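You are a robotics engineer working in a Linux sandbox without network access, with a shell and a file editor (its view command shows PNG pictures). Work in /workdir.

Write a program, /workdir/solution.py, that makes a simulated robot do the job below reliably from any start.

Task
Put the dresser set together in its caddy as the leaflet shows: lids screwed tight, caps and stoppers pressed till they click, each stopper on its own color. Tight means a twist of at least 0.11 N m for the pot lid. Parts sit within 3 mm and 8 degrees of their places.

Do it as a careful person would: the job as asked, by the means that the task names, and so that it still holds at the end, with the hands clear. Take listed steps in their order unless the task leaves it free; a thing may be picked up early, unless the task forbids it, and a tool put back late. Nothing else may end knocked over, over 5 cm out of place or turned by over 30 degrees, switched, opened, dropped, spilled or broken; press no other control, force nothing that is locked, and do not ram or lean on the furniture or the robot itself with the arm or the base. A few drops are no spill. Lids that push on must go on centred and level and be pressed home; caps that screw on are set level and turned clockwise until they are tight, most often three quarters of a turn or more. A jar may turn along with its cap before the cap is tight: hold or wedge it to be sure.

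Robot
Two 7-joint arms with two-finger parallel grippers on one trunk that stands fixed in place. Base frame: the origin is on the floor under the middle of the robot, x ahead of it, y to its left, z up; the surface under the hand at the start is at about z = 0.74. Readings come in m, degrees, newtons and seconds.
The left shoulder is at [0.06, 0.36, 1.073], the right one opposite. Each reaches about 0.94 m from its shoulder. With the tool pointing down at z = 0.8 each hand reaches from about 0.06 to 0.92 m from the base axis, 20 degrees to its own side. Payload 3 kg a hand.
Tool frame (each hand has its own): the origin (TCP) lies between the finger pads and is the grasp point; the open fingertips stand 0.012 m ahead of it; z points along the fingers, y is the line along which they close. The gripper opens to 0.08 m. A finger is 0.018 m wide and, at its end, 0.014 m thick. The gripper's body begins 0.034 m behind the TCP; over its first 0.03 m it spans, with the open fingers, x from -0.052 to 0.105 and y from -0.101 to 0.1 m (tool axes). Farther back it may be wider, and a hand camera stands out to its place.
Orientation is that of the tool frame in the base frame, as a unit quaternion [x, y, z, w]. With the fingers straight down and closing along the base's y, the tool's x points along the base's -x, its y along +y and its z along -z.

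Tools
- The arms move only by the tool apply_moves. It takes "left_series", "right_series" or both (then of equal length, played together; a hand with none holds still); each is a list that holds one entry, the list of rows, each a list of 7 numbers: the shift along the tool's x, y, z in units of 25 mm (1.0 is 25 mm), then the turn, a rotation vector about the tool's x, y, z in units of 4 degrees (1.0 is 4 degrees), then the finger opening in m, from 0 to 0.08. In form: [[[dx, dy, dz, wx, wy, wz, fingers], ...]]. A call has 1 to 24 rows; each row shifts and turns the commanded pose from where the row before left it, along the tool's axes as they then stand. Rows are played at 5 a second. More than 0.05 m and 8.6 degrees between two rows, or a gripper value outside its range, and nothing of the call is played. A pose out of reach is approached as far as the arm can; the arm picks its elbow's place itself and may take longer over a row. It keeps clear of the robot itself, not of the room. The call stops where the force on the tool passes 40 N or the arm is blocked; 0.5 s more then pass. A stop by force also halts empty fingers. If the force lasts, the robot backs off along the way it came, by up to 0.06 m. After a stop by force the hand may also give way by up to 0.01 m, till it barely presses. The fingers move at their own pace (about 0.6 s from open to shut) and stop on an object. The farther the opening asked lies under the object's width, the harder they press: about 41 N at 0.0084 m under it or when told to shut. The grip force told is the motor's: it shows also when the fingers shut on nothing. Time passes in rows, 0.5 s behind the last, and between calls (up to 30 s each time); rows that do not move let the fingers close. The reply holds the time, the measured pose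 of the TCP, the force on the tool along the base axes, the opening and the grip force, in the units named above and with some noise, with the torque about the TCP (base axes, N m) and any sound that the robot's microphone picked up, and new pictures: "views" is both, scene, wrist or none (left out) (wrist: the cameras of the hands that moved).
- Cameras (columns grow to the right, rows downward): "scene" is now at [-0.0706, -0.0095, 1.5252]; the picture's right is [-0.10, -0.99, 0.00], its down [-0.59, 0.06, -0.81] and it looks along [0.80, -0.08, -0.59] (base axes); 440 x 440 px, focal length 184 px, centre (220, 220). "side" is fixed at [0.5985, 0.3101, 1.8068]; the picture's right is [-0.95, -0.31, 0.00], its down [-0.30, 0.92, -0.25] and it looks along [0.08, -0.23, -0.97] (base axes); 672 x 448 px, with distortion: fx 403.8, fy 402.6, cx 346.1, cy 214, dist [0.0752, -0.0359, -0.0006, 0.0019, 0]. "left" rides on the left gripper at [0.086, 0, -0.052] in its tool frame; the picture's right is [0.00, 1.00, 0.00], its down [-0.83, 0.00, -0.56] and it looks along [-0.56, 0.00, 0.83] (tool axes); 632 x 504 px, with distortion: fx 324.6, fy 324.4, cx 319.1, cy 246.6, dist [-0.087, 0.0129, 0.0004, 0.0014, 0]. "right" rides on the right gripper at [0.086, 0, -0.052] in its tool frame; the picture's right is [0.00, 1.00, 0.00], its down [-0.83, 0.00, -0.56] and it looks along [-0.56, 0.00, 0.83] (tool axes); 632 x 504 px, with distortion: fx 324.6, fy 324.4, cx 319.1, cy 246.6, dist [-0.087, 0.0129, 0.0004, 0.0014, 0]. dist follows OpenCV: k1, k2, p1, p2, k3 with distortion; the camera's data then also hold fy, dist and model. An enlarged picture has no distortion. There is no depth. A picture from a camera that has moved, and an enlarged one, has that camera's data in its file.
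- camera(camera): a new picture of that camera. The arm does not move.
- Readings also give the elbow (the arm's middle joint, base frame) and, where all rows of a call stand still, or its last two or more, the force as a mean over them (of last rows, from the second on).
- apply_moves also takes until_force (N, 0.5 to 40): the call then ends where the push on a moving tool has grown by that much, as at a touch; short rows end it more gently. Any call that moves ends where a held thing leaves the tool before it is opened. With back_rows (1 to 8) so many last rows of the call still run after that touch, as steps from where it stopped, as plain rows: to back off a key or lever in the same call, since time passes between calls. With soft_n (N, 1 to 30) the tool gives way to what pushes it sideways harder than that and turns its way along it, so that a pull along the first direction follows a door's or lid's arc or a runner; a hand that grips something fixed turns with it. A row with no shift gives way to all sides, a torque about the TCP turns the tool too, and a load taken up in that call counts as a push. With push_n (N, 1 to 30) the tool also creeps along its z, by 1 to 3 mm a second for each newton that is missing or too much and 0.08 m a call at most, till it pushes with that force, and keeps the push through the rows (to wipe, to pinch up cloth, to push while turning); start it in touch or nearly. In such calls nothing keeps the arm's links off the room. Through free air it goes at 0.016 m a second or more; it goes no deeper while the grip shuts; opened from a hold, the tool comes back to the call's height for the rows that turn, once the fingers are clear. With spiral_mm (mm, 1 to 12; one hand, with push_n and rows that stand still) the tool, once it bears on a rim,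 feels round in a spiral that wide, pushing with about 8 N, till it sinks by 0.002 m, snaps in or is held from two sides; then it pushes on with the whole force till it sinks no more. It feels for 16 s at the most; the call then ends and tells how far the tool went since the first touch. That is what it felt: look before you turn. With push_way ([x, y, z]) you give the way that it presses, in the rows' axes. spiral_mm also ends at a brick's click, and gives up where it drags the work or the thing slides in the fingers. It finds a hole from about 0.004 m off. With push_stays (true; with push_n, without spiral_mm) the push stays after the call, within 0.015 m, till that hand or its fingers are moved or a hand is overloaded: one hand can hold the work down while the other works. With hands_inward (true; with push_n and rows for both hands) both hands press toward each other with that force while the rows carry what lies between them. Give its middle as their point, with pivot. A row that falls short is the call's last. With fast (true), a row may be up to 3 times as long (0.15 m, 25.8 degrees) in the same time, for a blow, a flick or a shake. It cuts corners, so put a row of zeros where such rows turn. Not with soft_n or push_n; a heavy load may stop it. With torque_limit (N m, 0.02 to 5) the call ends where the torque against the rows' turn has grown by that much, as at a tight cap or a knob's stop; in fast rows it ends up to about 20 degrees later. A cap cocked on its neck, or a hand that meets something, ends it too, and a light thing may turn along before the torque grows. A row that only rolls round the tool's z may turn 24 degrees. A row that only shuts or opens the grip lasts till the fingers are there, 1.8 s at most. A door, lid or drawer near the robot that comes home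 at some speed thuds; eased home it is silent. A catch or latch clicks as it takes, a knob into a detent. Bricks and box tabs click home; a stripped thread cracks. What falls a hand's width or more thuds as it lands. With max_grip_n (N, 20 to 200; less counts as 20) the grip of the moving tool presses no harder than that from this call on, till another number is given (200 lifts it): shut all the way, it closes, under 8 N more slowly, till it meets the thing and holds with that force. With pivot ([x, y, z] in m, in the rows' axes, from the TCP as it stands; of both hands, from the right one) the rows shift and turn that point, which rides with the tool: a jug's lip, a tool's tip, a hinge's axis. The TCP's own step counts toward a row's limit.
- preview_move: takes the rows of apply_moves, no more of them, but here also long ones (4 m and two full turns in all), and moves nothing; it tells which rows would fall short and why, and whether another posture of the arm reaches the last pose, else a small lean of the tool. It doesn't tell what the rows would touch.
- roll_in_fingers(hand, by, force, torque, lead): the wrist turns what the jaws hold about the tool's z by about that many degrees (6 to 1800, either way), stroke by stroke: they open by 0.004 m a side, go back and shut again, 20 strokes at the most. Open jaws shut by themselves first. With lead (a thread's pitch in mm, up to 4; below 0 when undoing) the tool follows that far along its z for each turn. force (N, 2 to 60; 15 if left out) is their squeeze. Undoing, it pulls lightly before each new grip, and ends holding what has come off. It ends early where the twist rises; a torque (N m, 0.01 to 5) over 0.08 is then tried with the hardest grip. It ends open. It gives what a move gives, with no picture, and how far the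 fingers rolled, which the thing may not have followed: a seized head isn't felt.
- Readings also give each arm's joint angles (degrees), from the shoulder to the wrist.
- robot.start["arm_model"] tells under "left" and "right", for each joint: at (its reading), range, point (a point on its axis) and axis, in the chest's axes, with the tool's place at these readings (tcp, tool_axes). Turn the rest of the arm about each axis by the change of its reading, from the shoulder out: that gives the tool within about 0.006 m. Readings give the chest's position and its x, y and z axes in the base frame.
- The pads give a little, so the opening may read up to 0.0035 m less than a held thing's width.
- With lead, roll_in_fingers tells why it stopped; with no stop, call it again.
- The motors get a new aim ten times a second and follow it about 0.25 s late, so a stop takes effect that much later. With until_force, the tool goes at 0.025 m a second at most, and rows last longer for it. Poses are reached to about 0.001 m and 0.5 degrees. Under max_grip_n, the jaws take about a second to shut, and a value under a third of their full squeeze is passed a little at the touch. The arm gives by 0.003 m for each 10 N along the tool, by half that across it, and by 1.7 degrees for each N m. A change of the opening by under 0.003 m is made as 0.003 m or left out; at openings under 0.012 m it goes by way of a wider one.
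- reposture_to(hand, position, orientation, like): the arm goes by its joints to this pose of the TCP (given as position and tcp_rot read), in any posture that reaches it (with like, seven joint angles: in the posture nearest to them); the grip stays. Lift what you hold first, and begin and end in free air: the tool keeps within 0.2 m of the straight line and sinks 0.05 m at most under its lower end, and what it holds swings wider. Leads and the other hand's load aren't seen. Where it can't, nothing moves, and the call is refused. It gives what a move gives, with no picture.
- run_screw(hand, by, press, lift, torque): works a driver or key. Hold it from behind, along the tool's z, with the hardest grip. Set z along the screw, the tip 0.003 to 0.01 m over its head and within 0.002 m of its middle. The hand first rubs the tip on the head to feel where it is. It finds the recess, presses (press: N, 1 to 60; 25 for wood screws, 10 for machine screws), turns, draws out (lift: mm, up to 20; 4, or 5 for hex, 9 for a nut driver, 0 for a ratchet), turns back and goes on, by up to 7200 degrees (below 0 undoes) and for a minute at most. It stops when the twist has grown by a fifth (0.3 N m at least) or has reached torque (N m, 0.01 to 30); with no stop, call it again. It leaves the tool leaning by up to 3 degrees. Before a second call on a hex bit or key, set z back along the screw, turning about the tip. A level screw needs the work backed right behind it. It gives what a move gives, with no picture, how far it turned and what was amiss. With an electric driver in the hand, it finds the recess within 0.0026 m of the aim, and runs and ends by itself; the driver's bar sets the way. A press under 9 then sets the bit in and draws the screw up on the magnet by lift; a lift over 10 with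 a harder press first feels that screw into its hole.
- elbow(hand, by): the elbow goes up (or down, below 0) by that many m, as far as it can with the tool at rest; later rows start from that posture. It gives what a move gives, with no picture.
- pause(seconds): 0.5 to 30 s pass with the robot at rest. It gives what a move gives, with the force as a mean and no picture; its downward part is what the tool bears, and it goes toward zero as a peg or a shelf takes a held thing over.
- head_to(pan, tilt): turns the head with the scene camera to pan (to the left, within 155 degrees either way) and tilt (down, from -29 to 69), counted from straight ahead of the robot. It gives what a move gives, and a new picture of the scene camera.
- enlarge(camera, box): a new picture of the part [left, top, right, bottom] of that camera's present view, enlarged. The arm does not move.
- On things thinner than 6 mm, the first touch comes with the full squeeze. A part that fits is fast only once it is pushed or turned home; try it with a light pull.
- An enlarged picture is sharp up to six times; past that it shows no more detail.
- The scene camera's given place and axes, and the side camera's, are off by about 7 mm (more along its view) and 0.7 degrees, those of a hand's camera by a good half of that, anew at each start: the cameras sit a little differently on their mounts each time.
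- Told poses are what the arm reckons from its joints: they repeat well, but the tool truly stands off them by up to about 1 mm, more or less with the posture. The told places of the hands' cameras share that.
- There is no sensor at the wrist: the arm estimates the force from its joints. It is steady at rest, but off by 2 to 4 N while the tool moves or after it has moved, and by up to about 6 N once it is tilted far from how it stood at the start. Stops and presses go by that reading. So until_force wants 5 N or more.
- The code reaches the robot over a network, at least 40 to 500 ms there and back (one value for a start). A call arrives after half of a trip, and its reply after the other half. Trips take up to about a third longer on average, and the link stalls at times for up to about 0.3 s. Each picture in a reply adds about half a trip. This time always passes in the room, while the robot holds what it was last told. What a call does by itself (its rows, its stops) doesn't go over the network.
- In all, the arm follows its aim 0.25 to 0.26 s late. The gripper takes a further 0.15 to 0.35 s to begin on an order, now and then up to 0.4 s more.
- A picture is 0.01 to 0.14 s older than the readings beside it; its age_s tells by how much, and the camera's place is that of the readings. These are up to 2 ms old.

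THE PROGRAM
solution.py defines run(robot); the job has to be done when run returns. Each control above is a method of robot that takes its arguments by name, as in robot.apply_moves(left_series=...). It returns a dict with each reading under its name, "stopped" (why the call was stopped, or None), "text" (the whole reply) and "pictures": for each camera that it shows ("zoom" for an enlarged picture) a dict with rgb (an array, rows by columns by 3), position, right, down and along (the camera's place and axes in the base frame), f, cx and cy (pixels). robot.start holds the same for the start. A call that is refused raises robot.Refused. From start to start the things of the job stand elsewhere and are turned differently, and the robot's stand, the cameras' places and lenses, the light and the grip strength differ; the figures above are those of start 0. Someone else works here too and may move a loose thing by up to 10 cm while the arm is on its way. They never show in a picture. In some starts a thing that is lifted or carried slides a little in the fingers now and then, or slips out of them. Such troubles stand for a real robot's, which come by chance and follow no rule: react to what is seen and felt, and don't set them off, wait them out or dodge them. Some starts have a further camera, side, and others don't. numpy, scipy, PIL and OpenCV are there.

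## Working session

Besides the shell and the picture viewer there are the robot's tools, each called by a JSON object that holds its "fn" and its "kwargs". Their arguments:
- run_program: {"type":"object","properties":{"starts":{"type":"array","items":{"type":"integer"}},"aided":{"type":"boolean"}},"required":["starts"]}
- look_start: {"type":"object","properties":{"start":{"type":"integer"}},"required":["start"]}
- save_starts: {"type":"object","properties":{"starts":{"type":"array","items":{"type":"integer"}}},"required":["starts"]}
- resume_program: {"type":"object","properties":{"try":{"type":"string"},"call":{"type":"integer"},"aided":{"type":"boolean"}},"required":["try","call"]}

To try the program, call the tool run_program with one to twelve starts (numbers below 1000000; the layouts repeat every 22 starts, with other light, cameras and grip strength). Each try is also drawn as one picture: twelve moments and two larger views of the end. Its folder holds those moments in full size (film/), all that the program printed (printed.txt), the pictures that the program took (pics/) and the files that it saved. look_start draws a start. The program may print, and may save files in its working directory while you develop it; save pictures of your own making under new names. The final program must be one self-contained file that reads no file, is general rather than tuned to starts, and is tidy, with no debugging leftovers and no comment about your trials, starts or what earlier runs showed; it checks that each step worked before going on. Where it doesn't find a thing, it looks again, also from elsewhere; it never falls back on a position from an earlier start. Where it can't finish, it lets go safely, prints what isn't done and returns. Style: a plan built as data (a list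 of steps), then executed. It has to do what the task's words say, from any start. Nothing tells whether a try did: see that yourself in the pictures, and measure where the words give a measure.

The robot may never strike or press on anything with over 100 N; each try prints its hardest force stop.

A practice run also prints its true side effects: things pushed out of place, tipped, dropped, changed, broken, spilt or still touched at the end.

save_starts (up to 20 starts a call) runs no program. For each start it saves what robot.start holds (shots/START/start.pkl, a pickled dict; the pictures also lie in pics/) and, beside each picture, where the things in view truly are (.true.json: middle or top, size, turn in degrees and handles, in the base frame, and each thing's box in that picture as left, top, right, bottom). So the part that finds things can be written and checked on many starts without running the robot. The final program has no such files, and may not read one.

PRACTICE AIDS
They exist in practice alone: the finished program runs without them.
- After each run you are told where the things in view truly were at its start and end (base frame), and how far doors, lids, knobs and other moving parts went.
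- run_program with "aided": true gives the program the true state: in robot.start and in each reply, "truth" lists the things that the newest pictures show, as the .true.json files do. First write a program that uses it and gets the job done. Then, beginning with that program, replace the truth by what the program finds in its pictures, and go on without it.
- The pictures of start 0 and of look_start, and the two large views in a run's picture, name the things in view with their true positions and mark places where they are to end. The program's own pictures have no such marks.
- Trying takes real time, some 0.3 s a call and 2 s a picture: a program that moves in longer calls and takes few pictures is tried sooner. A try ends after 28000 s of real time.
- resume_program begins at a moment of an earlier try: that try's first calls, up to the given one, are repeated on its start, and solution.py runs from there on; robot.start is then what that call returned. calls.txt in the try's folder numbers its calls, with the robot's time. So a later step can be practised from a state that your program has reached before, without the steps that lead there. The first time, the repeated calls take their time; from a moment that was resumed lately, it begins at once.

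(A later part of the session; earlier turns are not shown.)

```bash
cd /workdir; d=runs/006_start0; grep -v "^     >> \['stops so far[^']*'\]$" $d/printed.txt | grep -v "  fix" | cut -c1-210 | sed 's/the force on the tool changed by as much as was asked; the commanded pose now lies on the row.s line, as far along as the tool got/FORCE/' | head -48
```

```text
go left [0.6038 0.2105 0.8378] err [-0.2  0.  -0.2] [ 0.01 -0.11  0.06] None t 1.8 F [-1.8, -0.9, 0.1] T [0.02, -0.14, 0.26] g 0.06 0.1
go left [0.6034 0.2104 0.7677] err [-0.6 -0.1 -0.3] [ 0.01 -0.11  0.06] None t 3.6 F [-1.1, -1.6, -0.4] T [0.2, -0.35, 0.17] g 0.06 0.0
go left [0.6033 0.2105 0.7677] err [-0.7  0.  -0.3] [ 0.01 -0.11  0.06] None t 5.7 F [-1.0, -1.3, -0.5] T [0.19, -0.34, 0.17] g 0.0434 40.6
go left [0.6037 0.2102 0.831 ] err [ -0.3  -0.3 -59. ] [-0.01  0.11  0.06] stopped in row 4 (left hand): the held thing left the tool; the commanded pose is now the measured one t 6.9 F [-1.2, -1.2, -0.8] T [0.
     >> ['stopped in row 4 (left hand): the held thing left the tool; the commanded pose is now the measured one']
go right [ 0.6006 -0.4006  0.9996] err [ 0.6 -0.6 -0.4] [0.23 0.   0.  ] None t 8.7 F [-0.7, 1.0, 0.5] T [-0.05, -0.15, -0.02] g 0.08 0.0
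go left [ 0.6882 -0.0568  0.8899] err [-0.1  0.4 -0.1] [ 0.22 -0.05 -0.14] None t 10.9 F [-2.4, 0.4, 0.8] T [-0.06, -0.26, 0.25] g 0.0 31.7
go left [ 0.6891 -0.0564  0.7959] err [ 0.8  0.8 -0.1] [ 0.09 -0.14 -0.14] None t 12.4 F [-1.5, -1.3, 0.6] T [0.05, -0.11, 0.18] g 0.0 31.6
seat left [ 0.6885 -0.0569  0.7677] err [ 0.2  0.3 -0.3] [-0.25 -0.06 -0.14] None t 16.3 F [-0.9, -0.9, 0.5] T [0.14, -0.24, 0.23] g 0.0 31.6
zero left [ 0.6886 -0.0568  0.7679] err [ 0.3  0.4 -0.1] [-0.25 -0.06 -0.14] None t 17.5 F [-1.0, -0.7, 0.5] T [0.14, -0.24, 0.24] g 0.0 31.9
   TRUTH {'name': 'cream pot', 'centre': [0.604, 0.213, 0.76], 'size': [0.044, 0.044, 0.04], 'yaw': -74.0, 'tilt': 0, 'foot_top_z': [0.74, 0.78]}
open left [ 0.6884 -0.0573  0.7679] err [ 0.1 -0.1 -0.1] [-0.25 -0.06 -0.14] None t 23.7 F [-2.7, -0.2, 0.3] T [0.05, -0.3, -0.01] g 0.0215 0.0
go left [ 0.6882 -0.0564  0.8676] err [-0.1  0.8 -2.4] [-0.79  0.65 -0.14] None t 25.6 F [-2.3, -2.1, -5.9] T [-0.08, 0.04, 0.11] g 0.0215 0.0
   TRUTH {'name': 'cream pot', 'centre': [0.604, 0.213, 0.76], 'size': [0.044, 0.044, 0.04], 'yaw': -74.0, 'tilt': 0, 'foot_top_z': [0.74, 0.78]}
go left [0.7962 0.2337 0.8517] err [ 0.5 -0.4 -3.3] [-1.29  0.21 -0.18] None t 28.9 F [-1.6, -0.5, -5.6] T [-0.48, -0.1, 0.04] g 0.0215 0.1
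go left [0.7966 0.234  0.8362] err [ 0.9 -0.1 51.2] [-0.57 -0.06 -0.07] stopped in row 3 (left hand): the force on the tool passed its limit at 40 N (the readings are from after the stop); the commanded pose is
     >> ['stops so far: 1, the hardest at 40 N', 'stopped in row 3 (left hand): the force on the tool passed its limit at 40 N (the readings are from after the stop); the commanded pose is now the measured one'
go left [0.7967 0.2343 0.8373] err [0.1 0.3 1.1] [0.67 0.19 0.13] None t 35.0 F [-0.3, -1.1, 4.3] T [-0.04, -0.03, 0.22] g 0.0 31.7
go left [0.7949 0.2333 0.8894] err [-0.8 -0.8 -0.6] [0.66 0.3  0.12] None t 36.2 F [-0.8, -0.5, 0.5] T [0.16, -0.16, 0.23] g 0.0 32.1
go left [0.6996 0.0999 0.8885] err [-0.4 -0.1 -1.5] [ 0.57 -0.11  0.23] None t 37.9 F [-3.0, -0.5, 0.9] T [0.05, -0.29, 0.17] g 0.0 31.3
go left [0.6806 0.1008 0.789 ] err [ 0.6  0.8 -1. ] [ 0.46 -0.11  0.23] None t 39.7 F [-1.6, 0.0, 0.4] T [0.08, -0.19, 0.24] g 0.0 31.9
table left [0.6804 0.101  0.7737] err [ 0.4  1.  -1.3] [0.46 0.   0.23] None t 41.1 F [-1.3, -0.3, 1.0] T [0.15, -0.05, 0.05] g 0.0 31.6
open left [0.6804 0.1011 0.7737] err [ 0.4  1.1 -1.3] [0.46 0.   0.23] None t 43.0 F [-1.2, -0.4, 1.1] T [0.16, -0.03, 0.05] g 0.0658 0.0
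go left [0.6798 0.1    0.8784] err [-0.2  0.  -1.6] [0.46 0.   0.23] None t 44.8 F [-1.5, -0.8, -0.3] T [0.07, -0.3, 0.12] g 0.0658 0.1
go left [0.6001 0.3995 0.9509] err [ 0.1 -0.5  0.9] [0.34 0.   0.  ] None t 47.0 F [-0.9, -1.2, 1.0] T [0.19, -0.25, 0.06] g 0.0658 0.1
go right [ 0.7438 -0.1884  0.8229] err [ 0.3  0.6 -0.1] [0.   0.   0.11] None t 49.5 F [-0.3, 1.2, -0.4] T [-0.07, -0.01, 0.08] g 0.06 0.2
go right [ 0.7435 -0.1896  0.7529] err [ 0.  -0.6 -0.1] [0. 0. 0.] None t 52.1 F [-1.0, 0.6, 0.4] T [-0.01, -0.16, 0.23] g 0.06 0.1
go right [ 0.7436 -0.1897  0.753 ] err [ 0.1 -0.7  0. ] [0. 0. 0.] None t 54.1 F [-0.9, 0.6, 0.4] T [-0.01, -0.16, 0.22] g 0.0421 40.7
go right [ 0.7431 -0.1894  0.8895] err [-0.4 -0.4 -0.5] [0. 0. 0.] None t 56.2 F [0.8, 0.9, -0.9] T [0.05, 0.01, 0.03] g 0.0421 40.7
go right [ 0.6885 -0.057   0.8126] err [0.2 0.2 0.6] [-0.08 -0.22  0.23] None t 58.0 F [0.4, 0.8, 0.6] T [0.03, 0.03, 0.1] g 0.0421 40.6
lidtouch right [ 0.688  -0.0574  0.7848] err [-0.3 -0.2 -0.2] [-0.32  0.12 -0.35] None t 63.4 F [0.6, 0.2, 1.0] T [0.06, 0.06, 0.12] g 0.0421 41.0
zero right [ 0.688  -0.0573  0.785 ] err [-0.3 -0.1  0. ] [-0.32  0.12 -0.35] None t 64.6 F [0.6, 0.2, 1.2] T [0.04, 0.06, 0.11] g 0.0421 40.6
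   TRUTH {'name': 'pot lid', 'centre': [0.688, -0.057, 0.78], 'size': [0.043, 0.043, 0.017], 'yaw': -102.0, 'tilt': 0, 'foot_top_z': [0.771, 0.789]}
turn right [ 0.6881 -0.0576  0.7796] err [ 0.1 -0.3 -5.4] [0.17 0.09 0.17] None t 66.4 F [-0.7, 1.3, 0.2] T [-0.02, -0.18, 0.05] g 0.0421 40.5
turn right [ 0.6875 -0.0574  0.7736] err [-0.6  0.2 -6. ] [0.3  0.04 0.3 ] None t 67.9 F [0.4, 1.2, 0.6] T [-0.02, 0.01, 0.1] g 0.0421 41.1
turn right [ 0.6881 -0.0576  0.7675] err [ 0.6 -0.2 -6.1] [-0.09  0.11  0.29] None t 69.3 F [0.2, 0.3, 0.8] T [0.06, -0.1, 0.07] g 0.0421 40.9
turn right [ 0.688  -0.0575  0.761 ] err [-0.1  0.1 -6.5] [ 0.   -0.09  0.37] None t 70.7 F [-0.3, 1.2, 0.6] T [-0.04, -0.02, 0.11] g 0.0421 40.6
turn right [ 0.6882 -0.0566  0.7541] err [ 0.2  0.9 -6.9] [-0.19 -0.17  0.03] None t 72.2 F [0.1, 0.8, 0.3] T [0.0, -0.03, -0.01] g 0.042 40.3
turn right [ 0.6873 -0.0608  0.7527] err [-0.9 -4.2 -1.4] [0.03 0.27 6.55] stopped in row 3 (right hand): the force on the tool passed its limit at 40 N (the readings are from after the stop); the commanded pos
     >> ['right hand out of reach, approached as far as the arm can: row 2 (row 2: joint 7 at its end (1 is at the shoulder); short by 0.0 m and 4.0 degrees)', 'stops so far: 2, the hardest at 40 N', 'stopped i
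turn right [ 0.6876 -0.0605  0.7526] err [ 0.3  0.3 -0.1] [-0.02  0.04 15.  ] None t 74.1 F [0.1, 1.4, 2.1] T [0.02, -0.18, 0.07] g 0.042 40.7
     >> ['right hand out of reach, approached as far as the arm can: row 1 (row 1: joint 7 at its end (1 is at the shoulder); short by 0.0 m and 8.0 degrees)', 'stops so far: 2, the hardest at 40 N']
turn right [ 0.6876 -0.0605  0.7526] err [0. 0. 0.] [ 0.07  0.14 30.  ] None t 75.0 F [0.0, 1.5, 2.1] T [0.03, -0.18, 0.08] g 0.042 40.1
     >> ['right hand out of reach, approached as far as the arm can: row 1 (row 1: joint 7 at its end (1 is at the shoulder); short by 0.0 m and 8.0 degrees)', 'stops so far: 2, the hardest at 40 N']
   TRUTH {'name': 'pot lid', 'centre': [0.687, -0.061, 0.749], 'size': [0.043, 0.043, 0.017], 'yaw': 171.0, 'tilt': 0, 'foot_top_z': [0.74, 0.757]}
roll right [ 0.6876 -0.0596  0.7528] err [0.  0.9 0.2] [  -1.07   -0.22 -150.92] None t 137.5 F [0.3, 1.3, 0.2] T [-0.04, 0.05, 0.07] g 0.0644 0.0
     >> ['stops so far: 2, the hardest at 40 N', 'fingers rolled: 720.0', 'strokes: 6']
   TRUTH {'name': 'pot lid', 'centre': [0.687, -0.06, 0.748], 'size': [0.043, 0.043, 0.017], 'yaw': 171.0, 'tilt': 0, 'foot_top_z': [0.74, 0.757]}
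```

View /workdir/runs/006_start0/film.png

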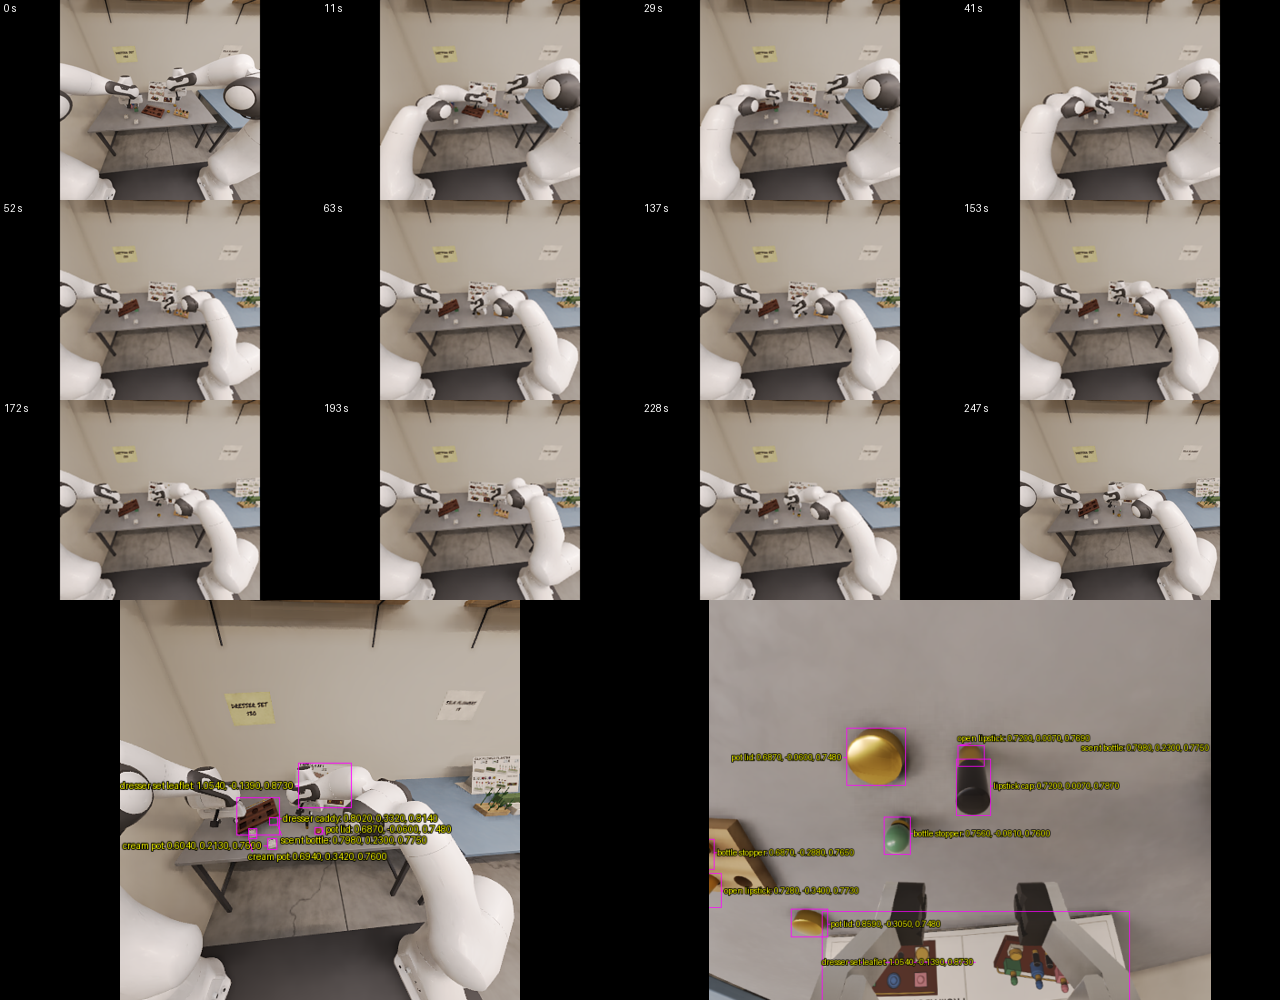

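```bash
cd /workdir && ls && ls src dev runs && cat src/10_maths.py src/20_shapes.py src/30_vision.py
```

```text
dev
pics
runs
shots
solution.py
src
start0
view
dev:
ba.py
ba2.py
ba3.py
base0.py
geo0.py
lib.py
m.py
mont.py
mount_left.pkl
mount_right.pkl
mounts0.pkl
tab.py

runs:
003_start0
004_start0
005_start0
006_start0

src:
10_maths.py
20_shapes.py
30_vision.py
# ----------------------------------------------------------------- geometry

MM = 0.001
UP = np.array([0.0, 0.0, 1.0])


def unit(v):
    return v / np.maximum(np.linalg.norm(v, axis=-1, keepdims=True), 1e-12)


def frame(position=(0, 0, 0), rotation=None):
    """A 4 x 4 pose."""
    pose = np.eye(4)
    pose[:3, 3] = position
    if rotation is not None:
        pose[:3, :3] = rotation
    return pose


def turn(axis, degrees):
    return Rotation.from_euler(axis, degrees, degrees=True).as_matrix()


def upright(x, y, z, yaw=0.0):
    return frame((x, y, z), turn("z", yaw))


def inverse(pose):
    back = pose[:3, :3].T
    return frame(-back @ pose[:3, 3], back)


def carry(pose, points):
    return np.asarray(points) @ pose[:3, :3].T + pose[:3, 3]


def shifted(pose, by):
    return frame(pose[:3, 3] + by, pose[:3, :3])


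def raised(pose, by):
    return shifted(pose, UP * by)


def nudged(pose, step, pivot):
    """The pose shifted by step[:3] and turned by the rotation vector step[3:] about pivot."""
    rot = Rotation.from_rotvec(step[3:]).as_matrix()
    return frame(pivot + step[:3] + rot @ (pose[:3, 3] - pivot), rot @ pose[:3, :3])


def rotation_between(a, b):
    """Rotation vector (base axes, radians) that turns pose a into pose b."""
    return Rotation.from_matrix(b[:3, :3] @ a[:3, :3].T).as_rotvec()


def angle_between(a, b):
    return math.degrees(np.linalg.norm(rotation_between(a, b)))


def gap_between(a, b):
    return float(np.linalg.norm(a[:3, 3] - b[:3, 3]))


def offset_between(a, b):
    """Horizontal distance."""
    return float(np.linalg.norm(a[:2, 3] - b[:2, 3]))


def blend(a, b, share):
    rot = Rotation.from_rotvec(share * rotation_between(a, b)).as_matrix()
    return frame(a[:3, 3] + share * (b[:3, 3] - a[:3, 3]), rot @ a[:3, :3])


def yaw_of(pose):
    return math.degrees(math.atan2(pose[1, 0], pose[0, 0]))


def lean_of(pose):
    return math.degrees(math.acos(np.clip(pose[2, 2], -1, 1)))


def wrap(degrees, period=360.0):
    return (degrees + period / 2) % period - period / 2
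# ------------------------------------------------------------------- shapes
# Sizes are given in mm, in the thing's own frame: origin under its middle, z up.
# Each solid tells its outline as seen from an eye (points and tangents) and
# the distance of points from its surface (negative inside).


def spaced(length, spacing):
    count = max(2, int(round(length / spacing)))
    return (np.arange(count) + 0.5) / count


def circle(radius, z, spacing, centre=(0.0, 0.0)):
    angle = 2 * np.pi * spaced(max(2 * np.pi * radius, 12 * spacing), spacing)
    out = np.stack([np.cos(angle), np.sin(angle), 0 * angle], 1)
    return out * radius + [centre[0], centre[1], z], np.cross(UP, out)


def line(a, b, spacing):
    a, b = np.asarray(a, float), np.asarray(b, float)
    points = a + spaced(np.linalg.norm(b - a), spacing)[:, None] * (b - a)
    return points, np.tile(unit(b - a), (len(points), 1))


class Turned:
    """A solid of revolution. profile: (radius, z) from bottom to top; rings: its visible circles."""

    def __init__(self, profile, rings=()):
        self.profile = np.array(profile, float) * MM
        self.rings = np.array(rings, float).reshape(-1, 2) * MM
        (_, low), (_, high) = self.profile[0], self.profile[-1]
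        self.loop = np.vstack([[0, low], self.profile, [0, high]])
        wide = self.profile[:, 0].max()
        self.low, self.high = np.array([-wide, -wide, low]), np.array([wide, wide, high])

    def outline(self, eye, spacing):
        pieces = [circle(r, z, spacing) for r, z in self.rings]
        steps = np.diff(self.loop, axis=0)
        normals = unit(np.stack([steps[:, 1], -steps[:, 0]], 1))
        away, bearing = math.hypot(eye[0], eye[1]), math.atan2(eye[1], eye[0])
        for k, (r, z) in enumerate(self.profile):
            if len(self.rings) and np.abs(self.rings - (r, z)).sum(1).min() < 1e-6:
                continue
            points, tangents = circle(r, z, spacing)
            out, view = unit(points * [1, 1, 0]), eye - points
            faces = [nr * np.sum(out * view, 1) + nz * view[:, 2] for nr, nz in normals[k:k + 2]]
            edge = faces[0] * faces[1] < 0
            pieces.append((points[edge], tangents[edge]))
        for (r0, z0), (r1, z1), (nr, nz) in zip(self.profile, self.profile[1:], normals[1:]):
            cosine = (r0 - nz * (eye[2] - z0) / max(nr, 1e-6)) / max(away, 1e-6)
            if nr > 0.05 and abs(cosine) < 1 and z1 - z0 > 1.5 * MM:
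                for angle in (bearing + math.acos(cosine), bearing - math.acos(cosine)):
                    c, s = math.cos(angle), math.sin(angle)
                    pieces.append(line((r0 * c, r0 * s, z0), (r1 * c, r1 * s, z1), spacing))
        return pieces

    def distance(self, points):
        flat = np.stack([np.hypot(points[..., 0], points[..., 1]), points[..., 2]], -1)
        nearest = np.full(flat.shape[:-1], np.inf)
        for a, b in zip(self.loop, self.loop[1:]):
            share = np.clip((flat - a) @ (b - a) / max((b - a) @ (b - a), 1e-18), 0, 1)
            nearest = np.minimum(nearest, np.linalg.norm(flat - a - share[..., None] * (b - a), axis=-1))
        wall = np.interp(flat[..., 1], self.profile[:, 1], self.profile[:, 0], left=-1, right=-1)
        return np.where(flat[..., 0] < wall, -nearest, nearest)

    def skin(self, spacing):
        loop = np.vstack([line((*a, 0), (*b, 0), spacing)[0][:, :2] for a, b in zip(self.loop, self.loop[1:])])
        return np.vstack([circle(r, z, spacing)[0] for r, z in np.vstack([loop, self.profile])])


class Block:
    """A box between two corners, its edges rounded; holes: (x, y, width, depth) or (x, y, diameter) in its top."""

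    def __init__(self, low, high, rounding=0.0, holes=(), drawn=True):
        self.low, self.high = np.array(low, float) * MM, np.array(high, float) * MM
        self.middle, self.rounding = (self.low + self.high) / 2, rounding * MM
        self.core = (self.high - self.low) / 2 - self.rounding
        self.holes, self.drawn = [np.array(hole, float) * MM for hole in holes], drawn

    def outline(self, eye, spacing):
        pieces, axes = [], np.eye(3)
        for k, si, sj in itertools.product(range(3), (-1, 1), (-1, 1)) if self.drawn else ():
            ni, nj = si * axes[(k + 1) % 3], sj * axes[(k + 2) % 3]
            mid = self.middle + (ni + nj) * self.core
            view = (eye - mid) * (1 - axes[k])
            sees = (view @ ni > self.rounding, view @ nj > self.rounding)
            if sees[0] != sees[1] or (all(sees) and not self.rounding):
                side = unit(np.cross(axes[k], view))
                mid = mid + self.rounding * side * np.sign(side @ (ni + nj))
                pieces.append(line(mid - axes[k] * self.core, mid + axes[k] * self.core, spacing))
        for x, y, *size in self.holes:
            if len(size) == 1:
                pieces.append(circle(size[0] / 2, self.high[2], spacing / 2, (x, y)))
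                continue
            corners = [(x + i * size[0] / 2, y + j * size[1] / 2, self.high[2])
                       for i, j in ((-1, -1), (1, -1), (1, 1), (-1, 1), (-1, -1))]
            pieces += [line(a, b, spacing / 2) for a, b in zip(corners, corners[1:])]
        return pieces

    def distance(self, points):
        out = np.abs(points - self.middle) - self.core
        return np.linalg.norm(np.maximum(out, 0), axis=-1) + np.minimum(out.max(-1), 0) - self.rounding

    def skin(self, spacing):
        ticks = [np.linspace(a, b, 2 + int((b - a) / spacing)) for a, b in zip(self.low, self.high)]
        grid = np.stack(np.meshgrid(*ticks, indexing="ij"), -1).reshape(-1, 3)
        return grid[(np.isclose(grid, self.low) | np.isclose(grid, self.high)).any(1)]


class Shape:
    """Solids that make up one thing."""

    def __init__(self, *solids):
        self.solids = solids
        self.low = np.min([s.low for s in solids], 0)
        self.high = np.max([s.high for s in solids], 0)
        self.middle, self.height = (self.low + self.high) / 2, self.high[2]
        self.size = float(np.linalg.norm(self.high - self.low))

    def distance(self, points):
        return np.min([s.distance(points) for s in self.solids], 0)

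    def skin(self):
        return np.vstack([s.skin(max(5 * MM, self.size / 40)) for s in self.solids])

    def hides(self, points, eye, margin):
        """Which points (own frame) this shape, grown by margin, hides from the eye."""
        hidden, ray = np.zeros(len(points), bool), eye - points
        ray = np.where(np.abs(ray) < 1e-9, 1e-9, ray)
        for solid in self.solids:
            ends = np.stack([(solid.low - margin - points) / ray, (solid.high + margin - points) / ray])
            enter, leave = np.maximum(ends.min(0).max(1), 0), np.minimum(ends.max(0).min(1), 1)
            met = np.flatnonzero((enter < leave) & ~hidden)
            if len(met):
                along = enter[met, None] + (leave - enter)[met, None] * spaced(12, 1)
                probes = points[met, None] + along[..., None] * ray[met, None]
                hidden[met] = (solid.distance(probes) < margin).any(1)
        return hidden

    def outline(self, eye, spacing):
        pieces = [piece for s in self.solids for piece in s.outline(eye, spacing)]
        points, tangents = (np.vstack(part) for part in zip(*pieces))
        shown = ~self.hides(points, eye, -0.08 * MM)
        return points[shown], tangents[shown]
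# ------------------------------------------------------------------- vision

CAMERA_PITCH = 34.2
CAMERA_ON_TOOL = frame((0.0863, 0.0, -0.0518), turn("y", -CAMERA_PITCH) @ turn("z", 90))


def finger_shape(opening, with_body=False):
    """The fingers, and on request the rest of the hand, in the tool frame."""
    half, solids = opening / 2 / MM, []
    for side in (-1, 1):
        for inner, outer, wide, back, tip in ((0, 14, 9, -8.5, 11), (7, 20, 10, -18, -8.5), (12, 27, 11, -36, -18)):
            ends = sorted((side * (half + inner), side * (half + outer)))
            solids.append(Block((-wide, ends[0], back), (wide, ends[1], tip)))
    return Shape(*solids)


class View:
    """One picture with the pose of its camera (x right, y down, z along the view)."""

    def __init__(self, picture, pose, screens=()):
        self.rgb = picture["rgb"]
        self.pose = pose
        self.focal = np.array([picture["f"], picture.get("fy", picture["f"])])
        self.centre = np.array([picture["cx"], picture["cy"]]) - 0.5
        self.dist = np.array(picture.get("dist", np.zeros(5)), float)
        self.screens = list(screens)
        self.size = np.array(self.rgb.shape[1::-1])

    def tones(self):
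        """Smoothed brightness and two colour contrasts, in linear light so that blur doesn't move an edge."""
        mix = np.array([[0.33, 0.34, 0.33], [1.0, -1.0, 0.0], [0.45, 0.45, -0.9]], np.float32)
        return cv2.GaussianBlur((self.rgb.astype(np.float32) / 128) ** 2 @ mix.T, (0, 0), 0.9)

    def pixels(self, points):
        local = carry(inverse(self.pose), points)
        x, y = np.moveaxis(local[..., :2] / np.maximum(local[..., 2:], 1e-3), -1, 0)
        k1, k2, p1, p2, _ = self.dist
        r2 = np.minimum(x * x + y * y, 3.0)
        grow = 1 + k1 * r2 + k2 * r2 * r2
        bent = (x * grow + 2 * p1 * x * y + p2 * (r2 + 2 * x * x), y * grow + p1 * (r2 + 2 * y * y) + 2 * p2 * x * y)
        return np.stack(bent, -1) * self.focal + self.centre

    def on_plane(self, pixels, z):
        """Where the rays of these pixels meet the level z."""
        matrix = np.array([[self.focal[0], 0, self.centre[0]], [0, self.focal[1], self.centre[1]], [0, 0, 1]])
        flat = cv2.undistortPoints(np.array(pixels, float).reshape(-1, 1, 2), matrix, self.dist)[:, 0]
        rays = np.c_[flat, np.ones(len(flat))] @ self.pose[:3, :3].T
        return self.pose[:3, 3] + rays * ((z - self.pose[2, 3]) / np.minimum(rays[:, 2:], -1e-3))

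    def shows(self, pixels, border=3):
        return ((pixels > border) & (pixels < self.size - 1 - border)).all(-1)

    def scale(self, point):
        """Pixels a metre at this point."""
        return self.focal[0] / max(carry(inverse(self.pose), point)[2], 0.03)

    def sample(self, image, pixels):
        grid = pixels.reshape(len(pixels), -1, 2).astype(np.float32)
        values = cv2.remap(image, grid, None, cv2.INTER_LINEAR, borderMode=cv2.BORDER_REPLICATE)
        return values.reshape(pixels.shape[:-1] + image.shape[2:])

    def unscreened(self, points, others=()):
        """Which points are in the picture and hidden neither by the fingers nor by others: (shape, pose)."""
        free = self.shows(self.pixels(points))
        for shape, pose in self.screens + list(others):
            back = inverse(pose)
            free[free] = ~shape.hides(carry(back, points[free]), carry(back, self.pose[:3, 3]), 1.0 * MM)
        return free


class Outline:
    """The edges that a shape at a pose should show in a view."""

    def __init__(self, view, shape, pose, others=(), samples=60):
        self.view = view
        scale = view.scale(carry(pose, shape.middle))
        spacing = max(2.0 / scale, shape.size / samples)
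        points, tangents = shape.outline(carry(inverse(pose), view.pose[:3, 3]), spacing)
        self.total = len(points)
        free = view.unscreened(carry(pose, points), others)
        self.local = points[free]
        self.points = carry(pose, self.local)
        self.pixels = view.pixels(self.points)
        self.along = unit(view.pixels(self.points + 1e-4 * tangents[free] @ pose[:3, :3].T) - self.pixels)
        self.across = self.along[:, ::-1] * [1, -1]
        moves = (view.pixels(self.points[:, None] + 1e-5 * np.eye(3)) - self.pixels[:, None]) / 1e-5
        self.gain = np.einsum("nkp,np->nk", moves, self.across)

    def __len__(self):
        return len(self.points)

    def motion(self, pivot):
        """Pixels that each edge moves across itself for a shift and a turn about pivot."""
        return np.hstack([self.gain, np.cross(self.points - pivot, self.gain)])

    def contrast(self, reach):
        """Edge strength across the outline, in half-pixel steps from -reach to reach."""
        steps = np.arange(-2 * reach - 1, 2 * reach + 2) / 2
        spots = (self.pixels[:, None, None] + steps[None, :, None, None] * self.across[:, None, None]
                 + np.array([-1.5, 0, 1.5])[None, None, :, None] * self.along[:, None, None])
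        tones = self.view.sample(self.view.tones, spots).mean(2)
        level = np.sqrt(tones[..., 0].mean(1, keepdims=True) + 0.03)
        return 64 * np.linalg.norm(tones[:, 2:] - tones[:, :-2], axis=-1) / level

    def matches(self, reach):
        """Offset (pixels) of the likeliest edge from each point, and a weight for it."""
        whole = int(math.ceil(reach)) + 1
        strength = self.contrast(whole)
        before, here, after = strength[:, :-2], strength[:, 1:-1], strength[:, 2:]
        steps = np.arange(-2 * whole + 1, 2 * whole) / 2
        merit = np.where((here >= before) & (here > after), here, 0) * np.exp(-(steps / reach) ** 2)
        rows, best = np.arange(len(merit)), merit.argmax(1)
        a, b, c = before[rows, best], here[rows, best], after[rows, best]
        offset = steps[best] + 0.25 * np.clip((a - c) / np.minimum(a - 2 * b + c, -1e-6), -2, 2)
        return offset, np.where(merit[rows, best] > 0, np.clip((b - 1.2) / 3.0, 0, 1), 0)
```

```bash
cd /workdir && cat dev/base0.py dev/lib.py dev/geo0.py dev/tab.py dev/mont.py
```

```text
import numpy as np, pickle, cv2
from scipy.spatial.transform import Rotation as Rot
np.set_printoptions(suppress=True,precision=4,linewidth=200)
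def down(yaw=0., pitch=0., flip=False):
    R=Rot.from_euler('z',yaw,degrees=True)*Rot.from_euler('y',-pitch,degrees=True)*Rot.from_quat([0,1,0,0])
    return R*Rot.from_euler('z',180,degrees=True) if flip else R

class A:
    def __init__(s,robot):
        s.robot=robot; s.r=robot.start; s.n=0
        s.cmd={h:s.pose(h) for h in ('left','right')}; s.g={'left':0.08,'right':0.08}
    def pose(s,h):
        return np.array(s.r[h+'_position']),Rot.from_quat(s.r[h+'_tcp_rot'])
    def rep(s,h,tag=''):
        q,Q=s.pose(h); p,R=s.cmd[h]
        print(tag,h,q,'err',np.round((q-p)*1000,1),np.round(np.degrees((Q*R.inv()).as_rotvec()),2),s.r['stopped'],'t',s.r['time'],'F',s.r[h+'_ft_force'],'T',s.r[h+'_ft_torque'],'g',s.r[h+'_opening'],s.r[h+'_grasp_force'],'q',s.r[h+'_joint angles'])
        ex=[l for l in s.r['text'].split('\n') if not l.startswith(('time','left_','right_','chest','head pan')) and 'joints allow' not in l]
        if ex: print('     >>',ex)
    def go(s,h,p=None,R=None,g=None,step=0.04,hold=0,tag='go',**kw):
        p0,R0=s.cmd[h]; p=p0 if p is None else np.array(p,float); R=R0 if R is None else R
        if g is not None: s.g[h]=g
        rv=(R0.inv()*R).as_rotvec()
        n=int(max(1,np.ceil(np.linalg.norm(p-p0)/step),np.ceil(np.degrees(np.linalg.norm(rv))/8)))
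        rows=[];Rc=R0
        for i in range(n):
            rows.append(list(Rc.inv().apply((p-p0)/n)/0.025)+list(np.degrees(rv)/n/4)+[s.g[h]]); Rc=Rc*Rot.from_rotvec(rv/n)
        rows+= [[0]*6+[s.g[h]]]*hold
        rows=[[float(v) for v in r] for r in rows]
        while rows:
            s.r=s.robot.apply_moves(**{h+'_series':[rows[:24]]},**kw); rows=rows[24:]
            if s.r['stopped']: break
        s.cmd[h]=(p,R); s.rep(h,tag)
        if s.r['stopped']: s.cmd[h]=s.pose(h)
    def shot(s,cam,name,box=None):
        r=s.robot.camera(camera=cam) if box is None else s.robot.enlarge(camera=cam,box=[int(b) for b in box])
        p=list(r['pictures'].values())[0]
        cv2.imwrite(name+'.png',p['rgb'][:,:,::-1])
        pickle.dump((p,{k:v for k,v in s.r.items() if k!='pictures'},cam,r.get('truth')),open(name+'.pkl','wb'))
        return r
    def zoom(s,cam,name,P,z):
        p=s.robot.start['pictures'][cam]
        tp,R=s.pose(cam); q=R.inv().apply(np.array(P)-tp)-[0.086,0,-0.052]
        x,y,d=q[1],q@[-0.827,0,-0.562],q@[-0.562,0,0.827]
        u,v=319+324*x/d,247+324*y/d
        w,hh=316/z,252/z
        u=np.clip(u,w,632-w);v=np.clip(v,hh,504-hh)
        return s.shot(cam,name,[u-w,v-hh,u+w,v+hh])
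def lookpose(P,az,tilt,dist,flip=False):
    R=down(az,tilt,flip)
    d=np.array([-0.62,0,0.785])
    return np.array(P)-R.apply(np.array([0.086,0,-0.052])+dist*d),R
def T(a,name,k=0,near=None):
    L=[t for t in a.truth if t['name']==name]
    return L[k] if near is None else min(L,key=lambda t:np.linalg.norm(np.array(t['centre'][:2])-near))
def cad(u,v,C=(0.7603,0.0105),yaw=-115.4):
    a=np.radians(yaw); return [C[0]+1e-3*(u*np.cos(a)-v*np.sin(a)),C[1]+1e-3*(u*np.sin(a)+v*np.cos(a))]
def exact(a,h,p,R=None,**kw):
    a.cmd[h]=a.pose(h) if R is None else a.cmd[h]
    a.go(h,p,R,hold=1,**kw); R=a.cmd[h][1]
    for i in range(3):
        q,Q=a.pose(h)
        if np.linalg.norm(q-p)<0.0005: break
        a.cmd[h]=(q,Q); a.go(h,p,R,tag='  fix')
def tr(a,h,name,xy):
    r=a.robot.camera(camera=h)
    t=r['truth']; t=t['things'] if isinstance(t,dict) else t
    L=[x for x in t if x['name']==name]
    if L: print('   TRUTH',min(L,key=lambda x:np.linalg.norm(np.array(x['centre'][:2])-xy)))
def pick(a,h,xy,z,yaw,w,grip=40):
    exact(a,h,[*xy,z+0.07],down(yaw),g=w)
    a.go(h,[*xy,z],step=0.015,hold=1)
    a.go(h,g=0.0,hold=4,max_grip_n=grip)
    a.go(h,[*xy,0.89],step=0.02)
import numpy as np, cv2, math, itertools, functools, pickle, glob, sys, time, os
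from scipy.spatial.transform import Rotation
np.set_printoptions(suppress=True,precision=2,linewidth=200)
for f in ['10_maths','20_shapes','30_vision']: exec(open(f'/workdir/src/{f}.py').read())
def shapes(g):
    S={}
    ph=lambda k:g[k]
    S['caddy']=Shape(Block((-g['cw']/2,-g['cd']/2,0),(g['cw']/2,g['cd']/2,g['ch']),0,holes=[(-g['bx'],g['by'],g['pw'],g['pw']),(0,g['by'],g['bd']),(g['bx'],g['by'],g['gw'],g['gd']),(-g['px'],g['py'],g['potw'],g['potw']),(g['px'],g['py'],g['potw'],g['potw']),(-g['lx'],g['ly'],g['ld']),(g['lx'],g['ly'],g['ld'])]),
       Block((-130,66,43),(130,72,48),2,drawn=False),Block((-130,66,20),(-124,72,48),2,drawn=False),Block((124,66,20),(130,72,48),2,drawn=False))
    S['board']=Shape(Block((-90,-55,0),(90,55,g['boh'])))
    S['pot']=Shape(Block((-g['pot_w']/2,-g['pot_w']/2,0),(g['pot_w']/2,g['pot_w']/2,g['pot_h']),g['pot_r']),Turned([(g['pot_ro'],g['pot_h']),(g['pot_ro'],g['pot_t'])],[(g['pot_ro'],g['pot_t']),(g['pot_ri'],g['pot_t'])]))
    neck=lambda:Turned([(g['n_r'],g['b_h']),(g['n_r'],g['b_t'])],[(g['n_r'],g['b_h']),(g['n_r'],g['b_t'])])
    S['pink']=Shape(Block((-g['pk_w']/2,-g['pk_w']/2,0),(g['pk_w']/2,g['pk_w']/2,g['b_h']),g['b_r']),neck())
    S['green']=Shape(Block((-g['gr_w']/2,-g['gr_d']/2,0),(g['gr_w']/2,g['gr_d']/2,g['b_h']),g['b_r']),neck())
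    S['blue']=Shape(Turned([(g['bl_r0'],0),(g['bl_r'],g['bl_z0']),(g['bl_r'],g['bl_z1']),(g['bl_r2'],g['bl_z2']),(g['n_r'],g['b_h'])]),neck())
    S['lid']=Shape(Turned([(g['lid_r'],0),(g['lid_r'],g['lid_h']),(g['lid_r1'],g['lid_z1']),(1,g['lid_t'])],[(g['lid_r'],g['lid_h'])]))
    S['cap']=Shape(Turned([(g['cap_r'],0),(g['cap_r'],g['cap_h']),(1,g['cap_t'])],[(g['cap_r'],g['cap_h'])]))
    S['lipstick']=Shape(Turned([(g['ls_r']-1,0),(g['ls_r'],1),(g['ls_r'],g['ls_h']),(g['ls_r1'],g['ls_h']),(g['ls_r1'],g['ls_z1']),(g['ls_r2'],g['ls_z2']),(g['ls_r3'],g['ls_z2']),(g['ls_r3'],g['ls_z3']),(g['ls_r4'],g['ls_t'])],[(g['ls_r1'],g['ls_h']),(g['ls_r3'],g['ls_z2'])]))
    S['stopper']=Shape(Turned([(3.6,0),(g['st_p'],2),(g['st_p'],11),(g['st_c'],11),(g['st_c'],g['st_z0']),(g['st_r0'],g['st_z0']),(g['st_r'],g['st_z1']),(g['st_r'],g['st_z2']),(g['st_r3'],g['st_z3']),(g['st_r4'],g['st_t'])]))
    return S
G=dict(cw=270,cd=150,ch=20,bx=85,by=35,pw=40,bd=44,gw=52,gd=30,px=93,py=-35,potw=46,lx=22,ly=-35,ld=21,boh=16,
 pot_w=44,pot_h=30,pot_r=3,pot_ro=18,pot_ri=14,pot_t=40,n_r=9,b_h=55,b_t=71,pk_w=38,gr_w=50,gr_d=28,b_r=3,bl_r0=20,bl_r=21,bl_z0=1.5,bl_z1=48,bl_r2=17,bl_z2=53,
 lid_r=21.5,lid_h=15,lid_r1=17,lid_z1=16.5,lid_t=17,cap_r=10.5,cap_h=36.5,cap_t=38,
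 ls_r=9.5,ls_h=28,ls_r1=7.3,ls_z1=42,ls_r2=6.2,ls_z2=45,ls_r3=5.6,ls_z3=53,ls_r4=1.7,ls_t=59,
 st_p=4.8,st_c=9,st_z0=15,st_r0=7,st_r=11,st_z1=20,st_z2=28,st_r3=7.7,st_z3=36.5,st_r4=1.5,st_t=39.7)
G.update({'cw': 270.0, 'cd': 150.0, 'ch': 20, 'bx': 85., 'by': 33., 'pw': 40, 'bd': 43.8, 'gw': 52, 'gd': 30, 'px': 92., 'py': -36., 'potw': 46, 'lx': 22., 'ly': -36., 'ld': 20.6})
import json,pickle,sys,glob,os
def truth(s):
    out={}
    for c in ['scene','right','left','side']:
        f=f'shots/{s}/pics/000_{c}.true.json'
        if not os.path.exists(f): continue
        for t in json.load(open(f))['things']:
            out[(t['name'],tuple(t['centre']))]=t
    return list(out.values())
if __name__=='__main__':
  for s in map(int,sys.argv[1:]):
    st=pickle.load(open(f'shots/{s}/start.pkl','rb'))
    print('start',s,list(st['pictures']),st['left_position'],st['right_position'],st['chest position'],st['head pan, tilt'], 'f',st['pictures']['left']['f'],st['pictures']['right']['f'],st['pictures']['left']['rgb'].shape)
    for t in sorted(truth(s),key=lambda t:t['name']):
        print('   ',t['name'],t['centre'],t['size'],t['yaw'],t['foot_top_z'])
import sys,cv2,numpy as np
def mont(files,out,cols=3,scale=1.0):
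    ims=[cv2.imread(f) for f in files]
    ims=[cv2.resize(i,None,fx=scale,fy=scale,interpolation=cv2.INTER_AREA if scale<1 else cv2.INTER_CUBIC) for i in ims]
    h=max(i.shape[0] for i in ims); w=max(i.shape[1] for i in ims)
    rows=(len(ims)+cols-1)//cols
    M=np.zeros((rows*h,cols*w,3),np.uint8)
    for k,(i,f) in enumerate(zip(ims,files)):
        r,c=divmod(k,cols); M[r*h:r*h+i.shape[0],c*w:c*w+i.shape[1]]=i
        cv2.putText(M,'/'.join(f.split('/')[-3:])[-34:],(c*w+3,r*h+14),0,0.45,(0,255,255),1)
    cv2.imwrite(out,M)
if __name__=='__main__':
    mont(sys.argv[4:],sys.argv[1],int(sys.argv[2]),float(sys.argv[3]))
```

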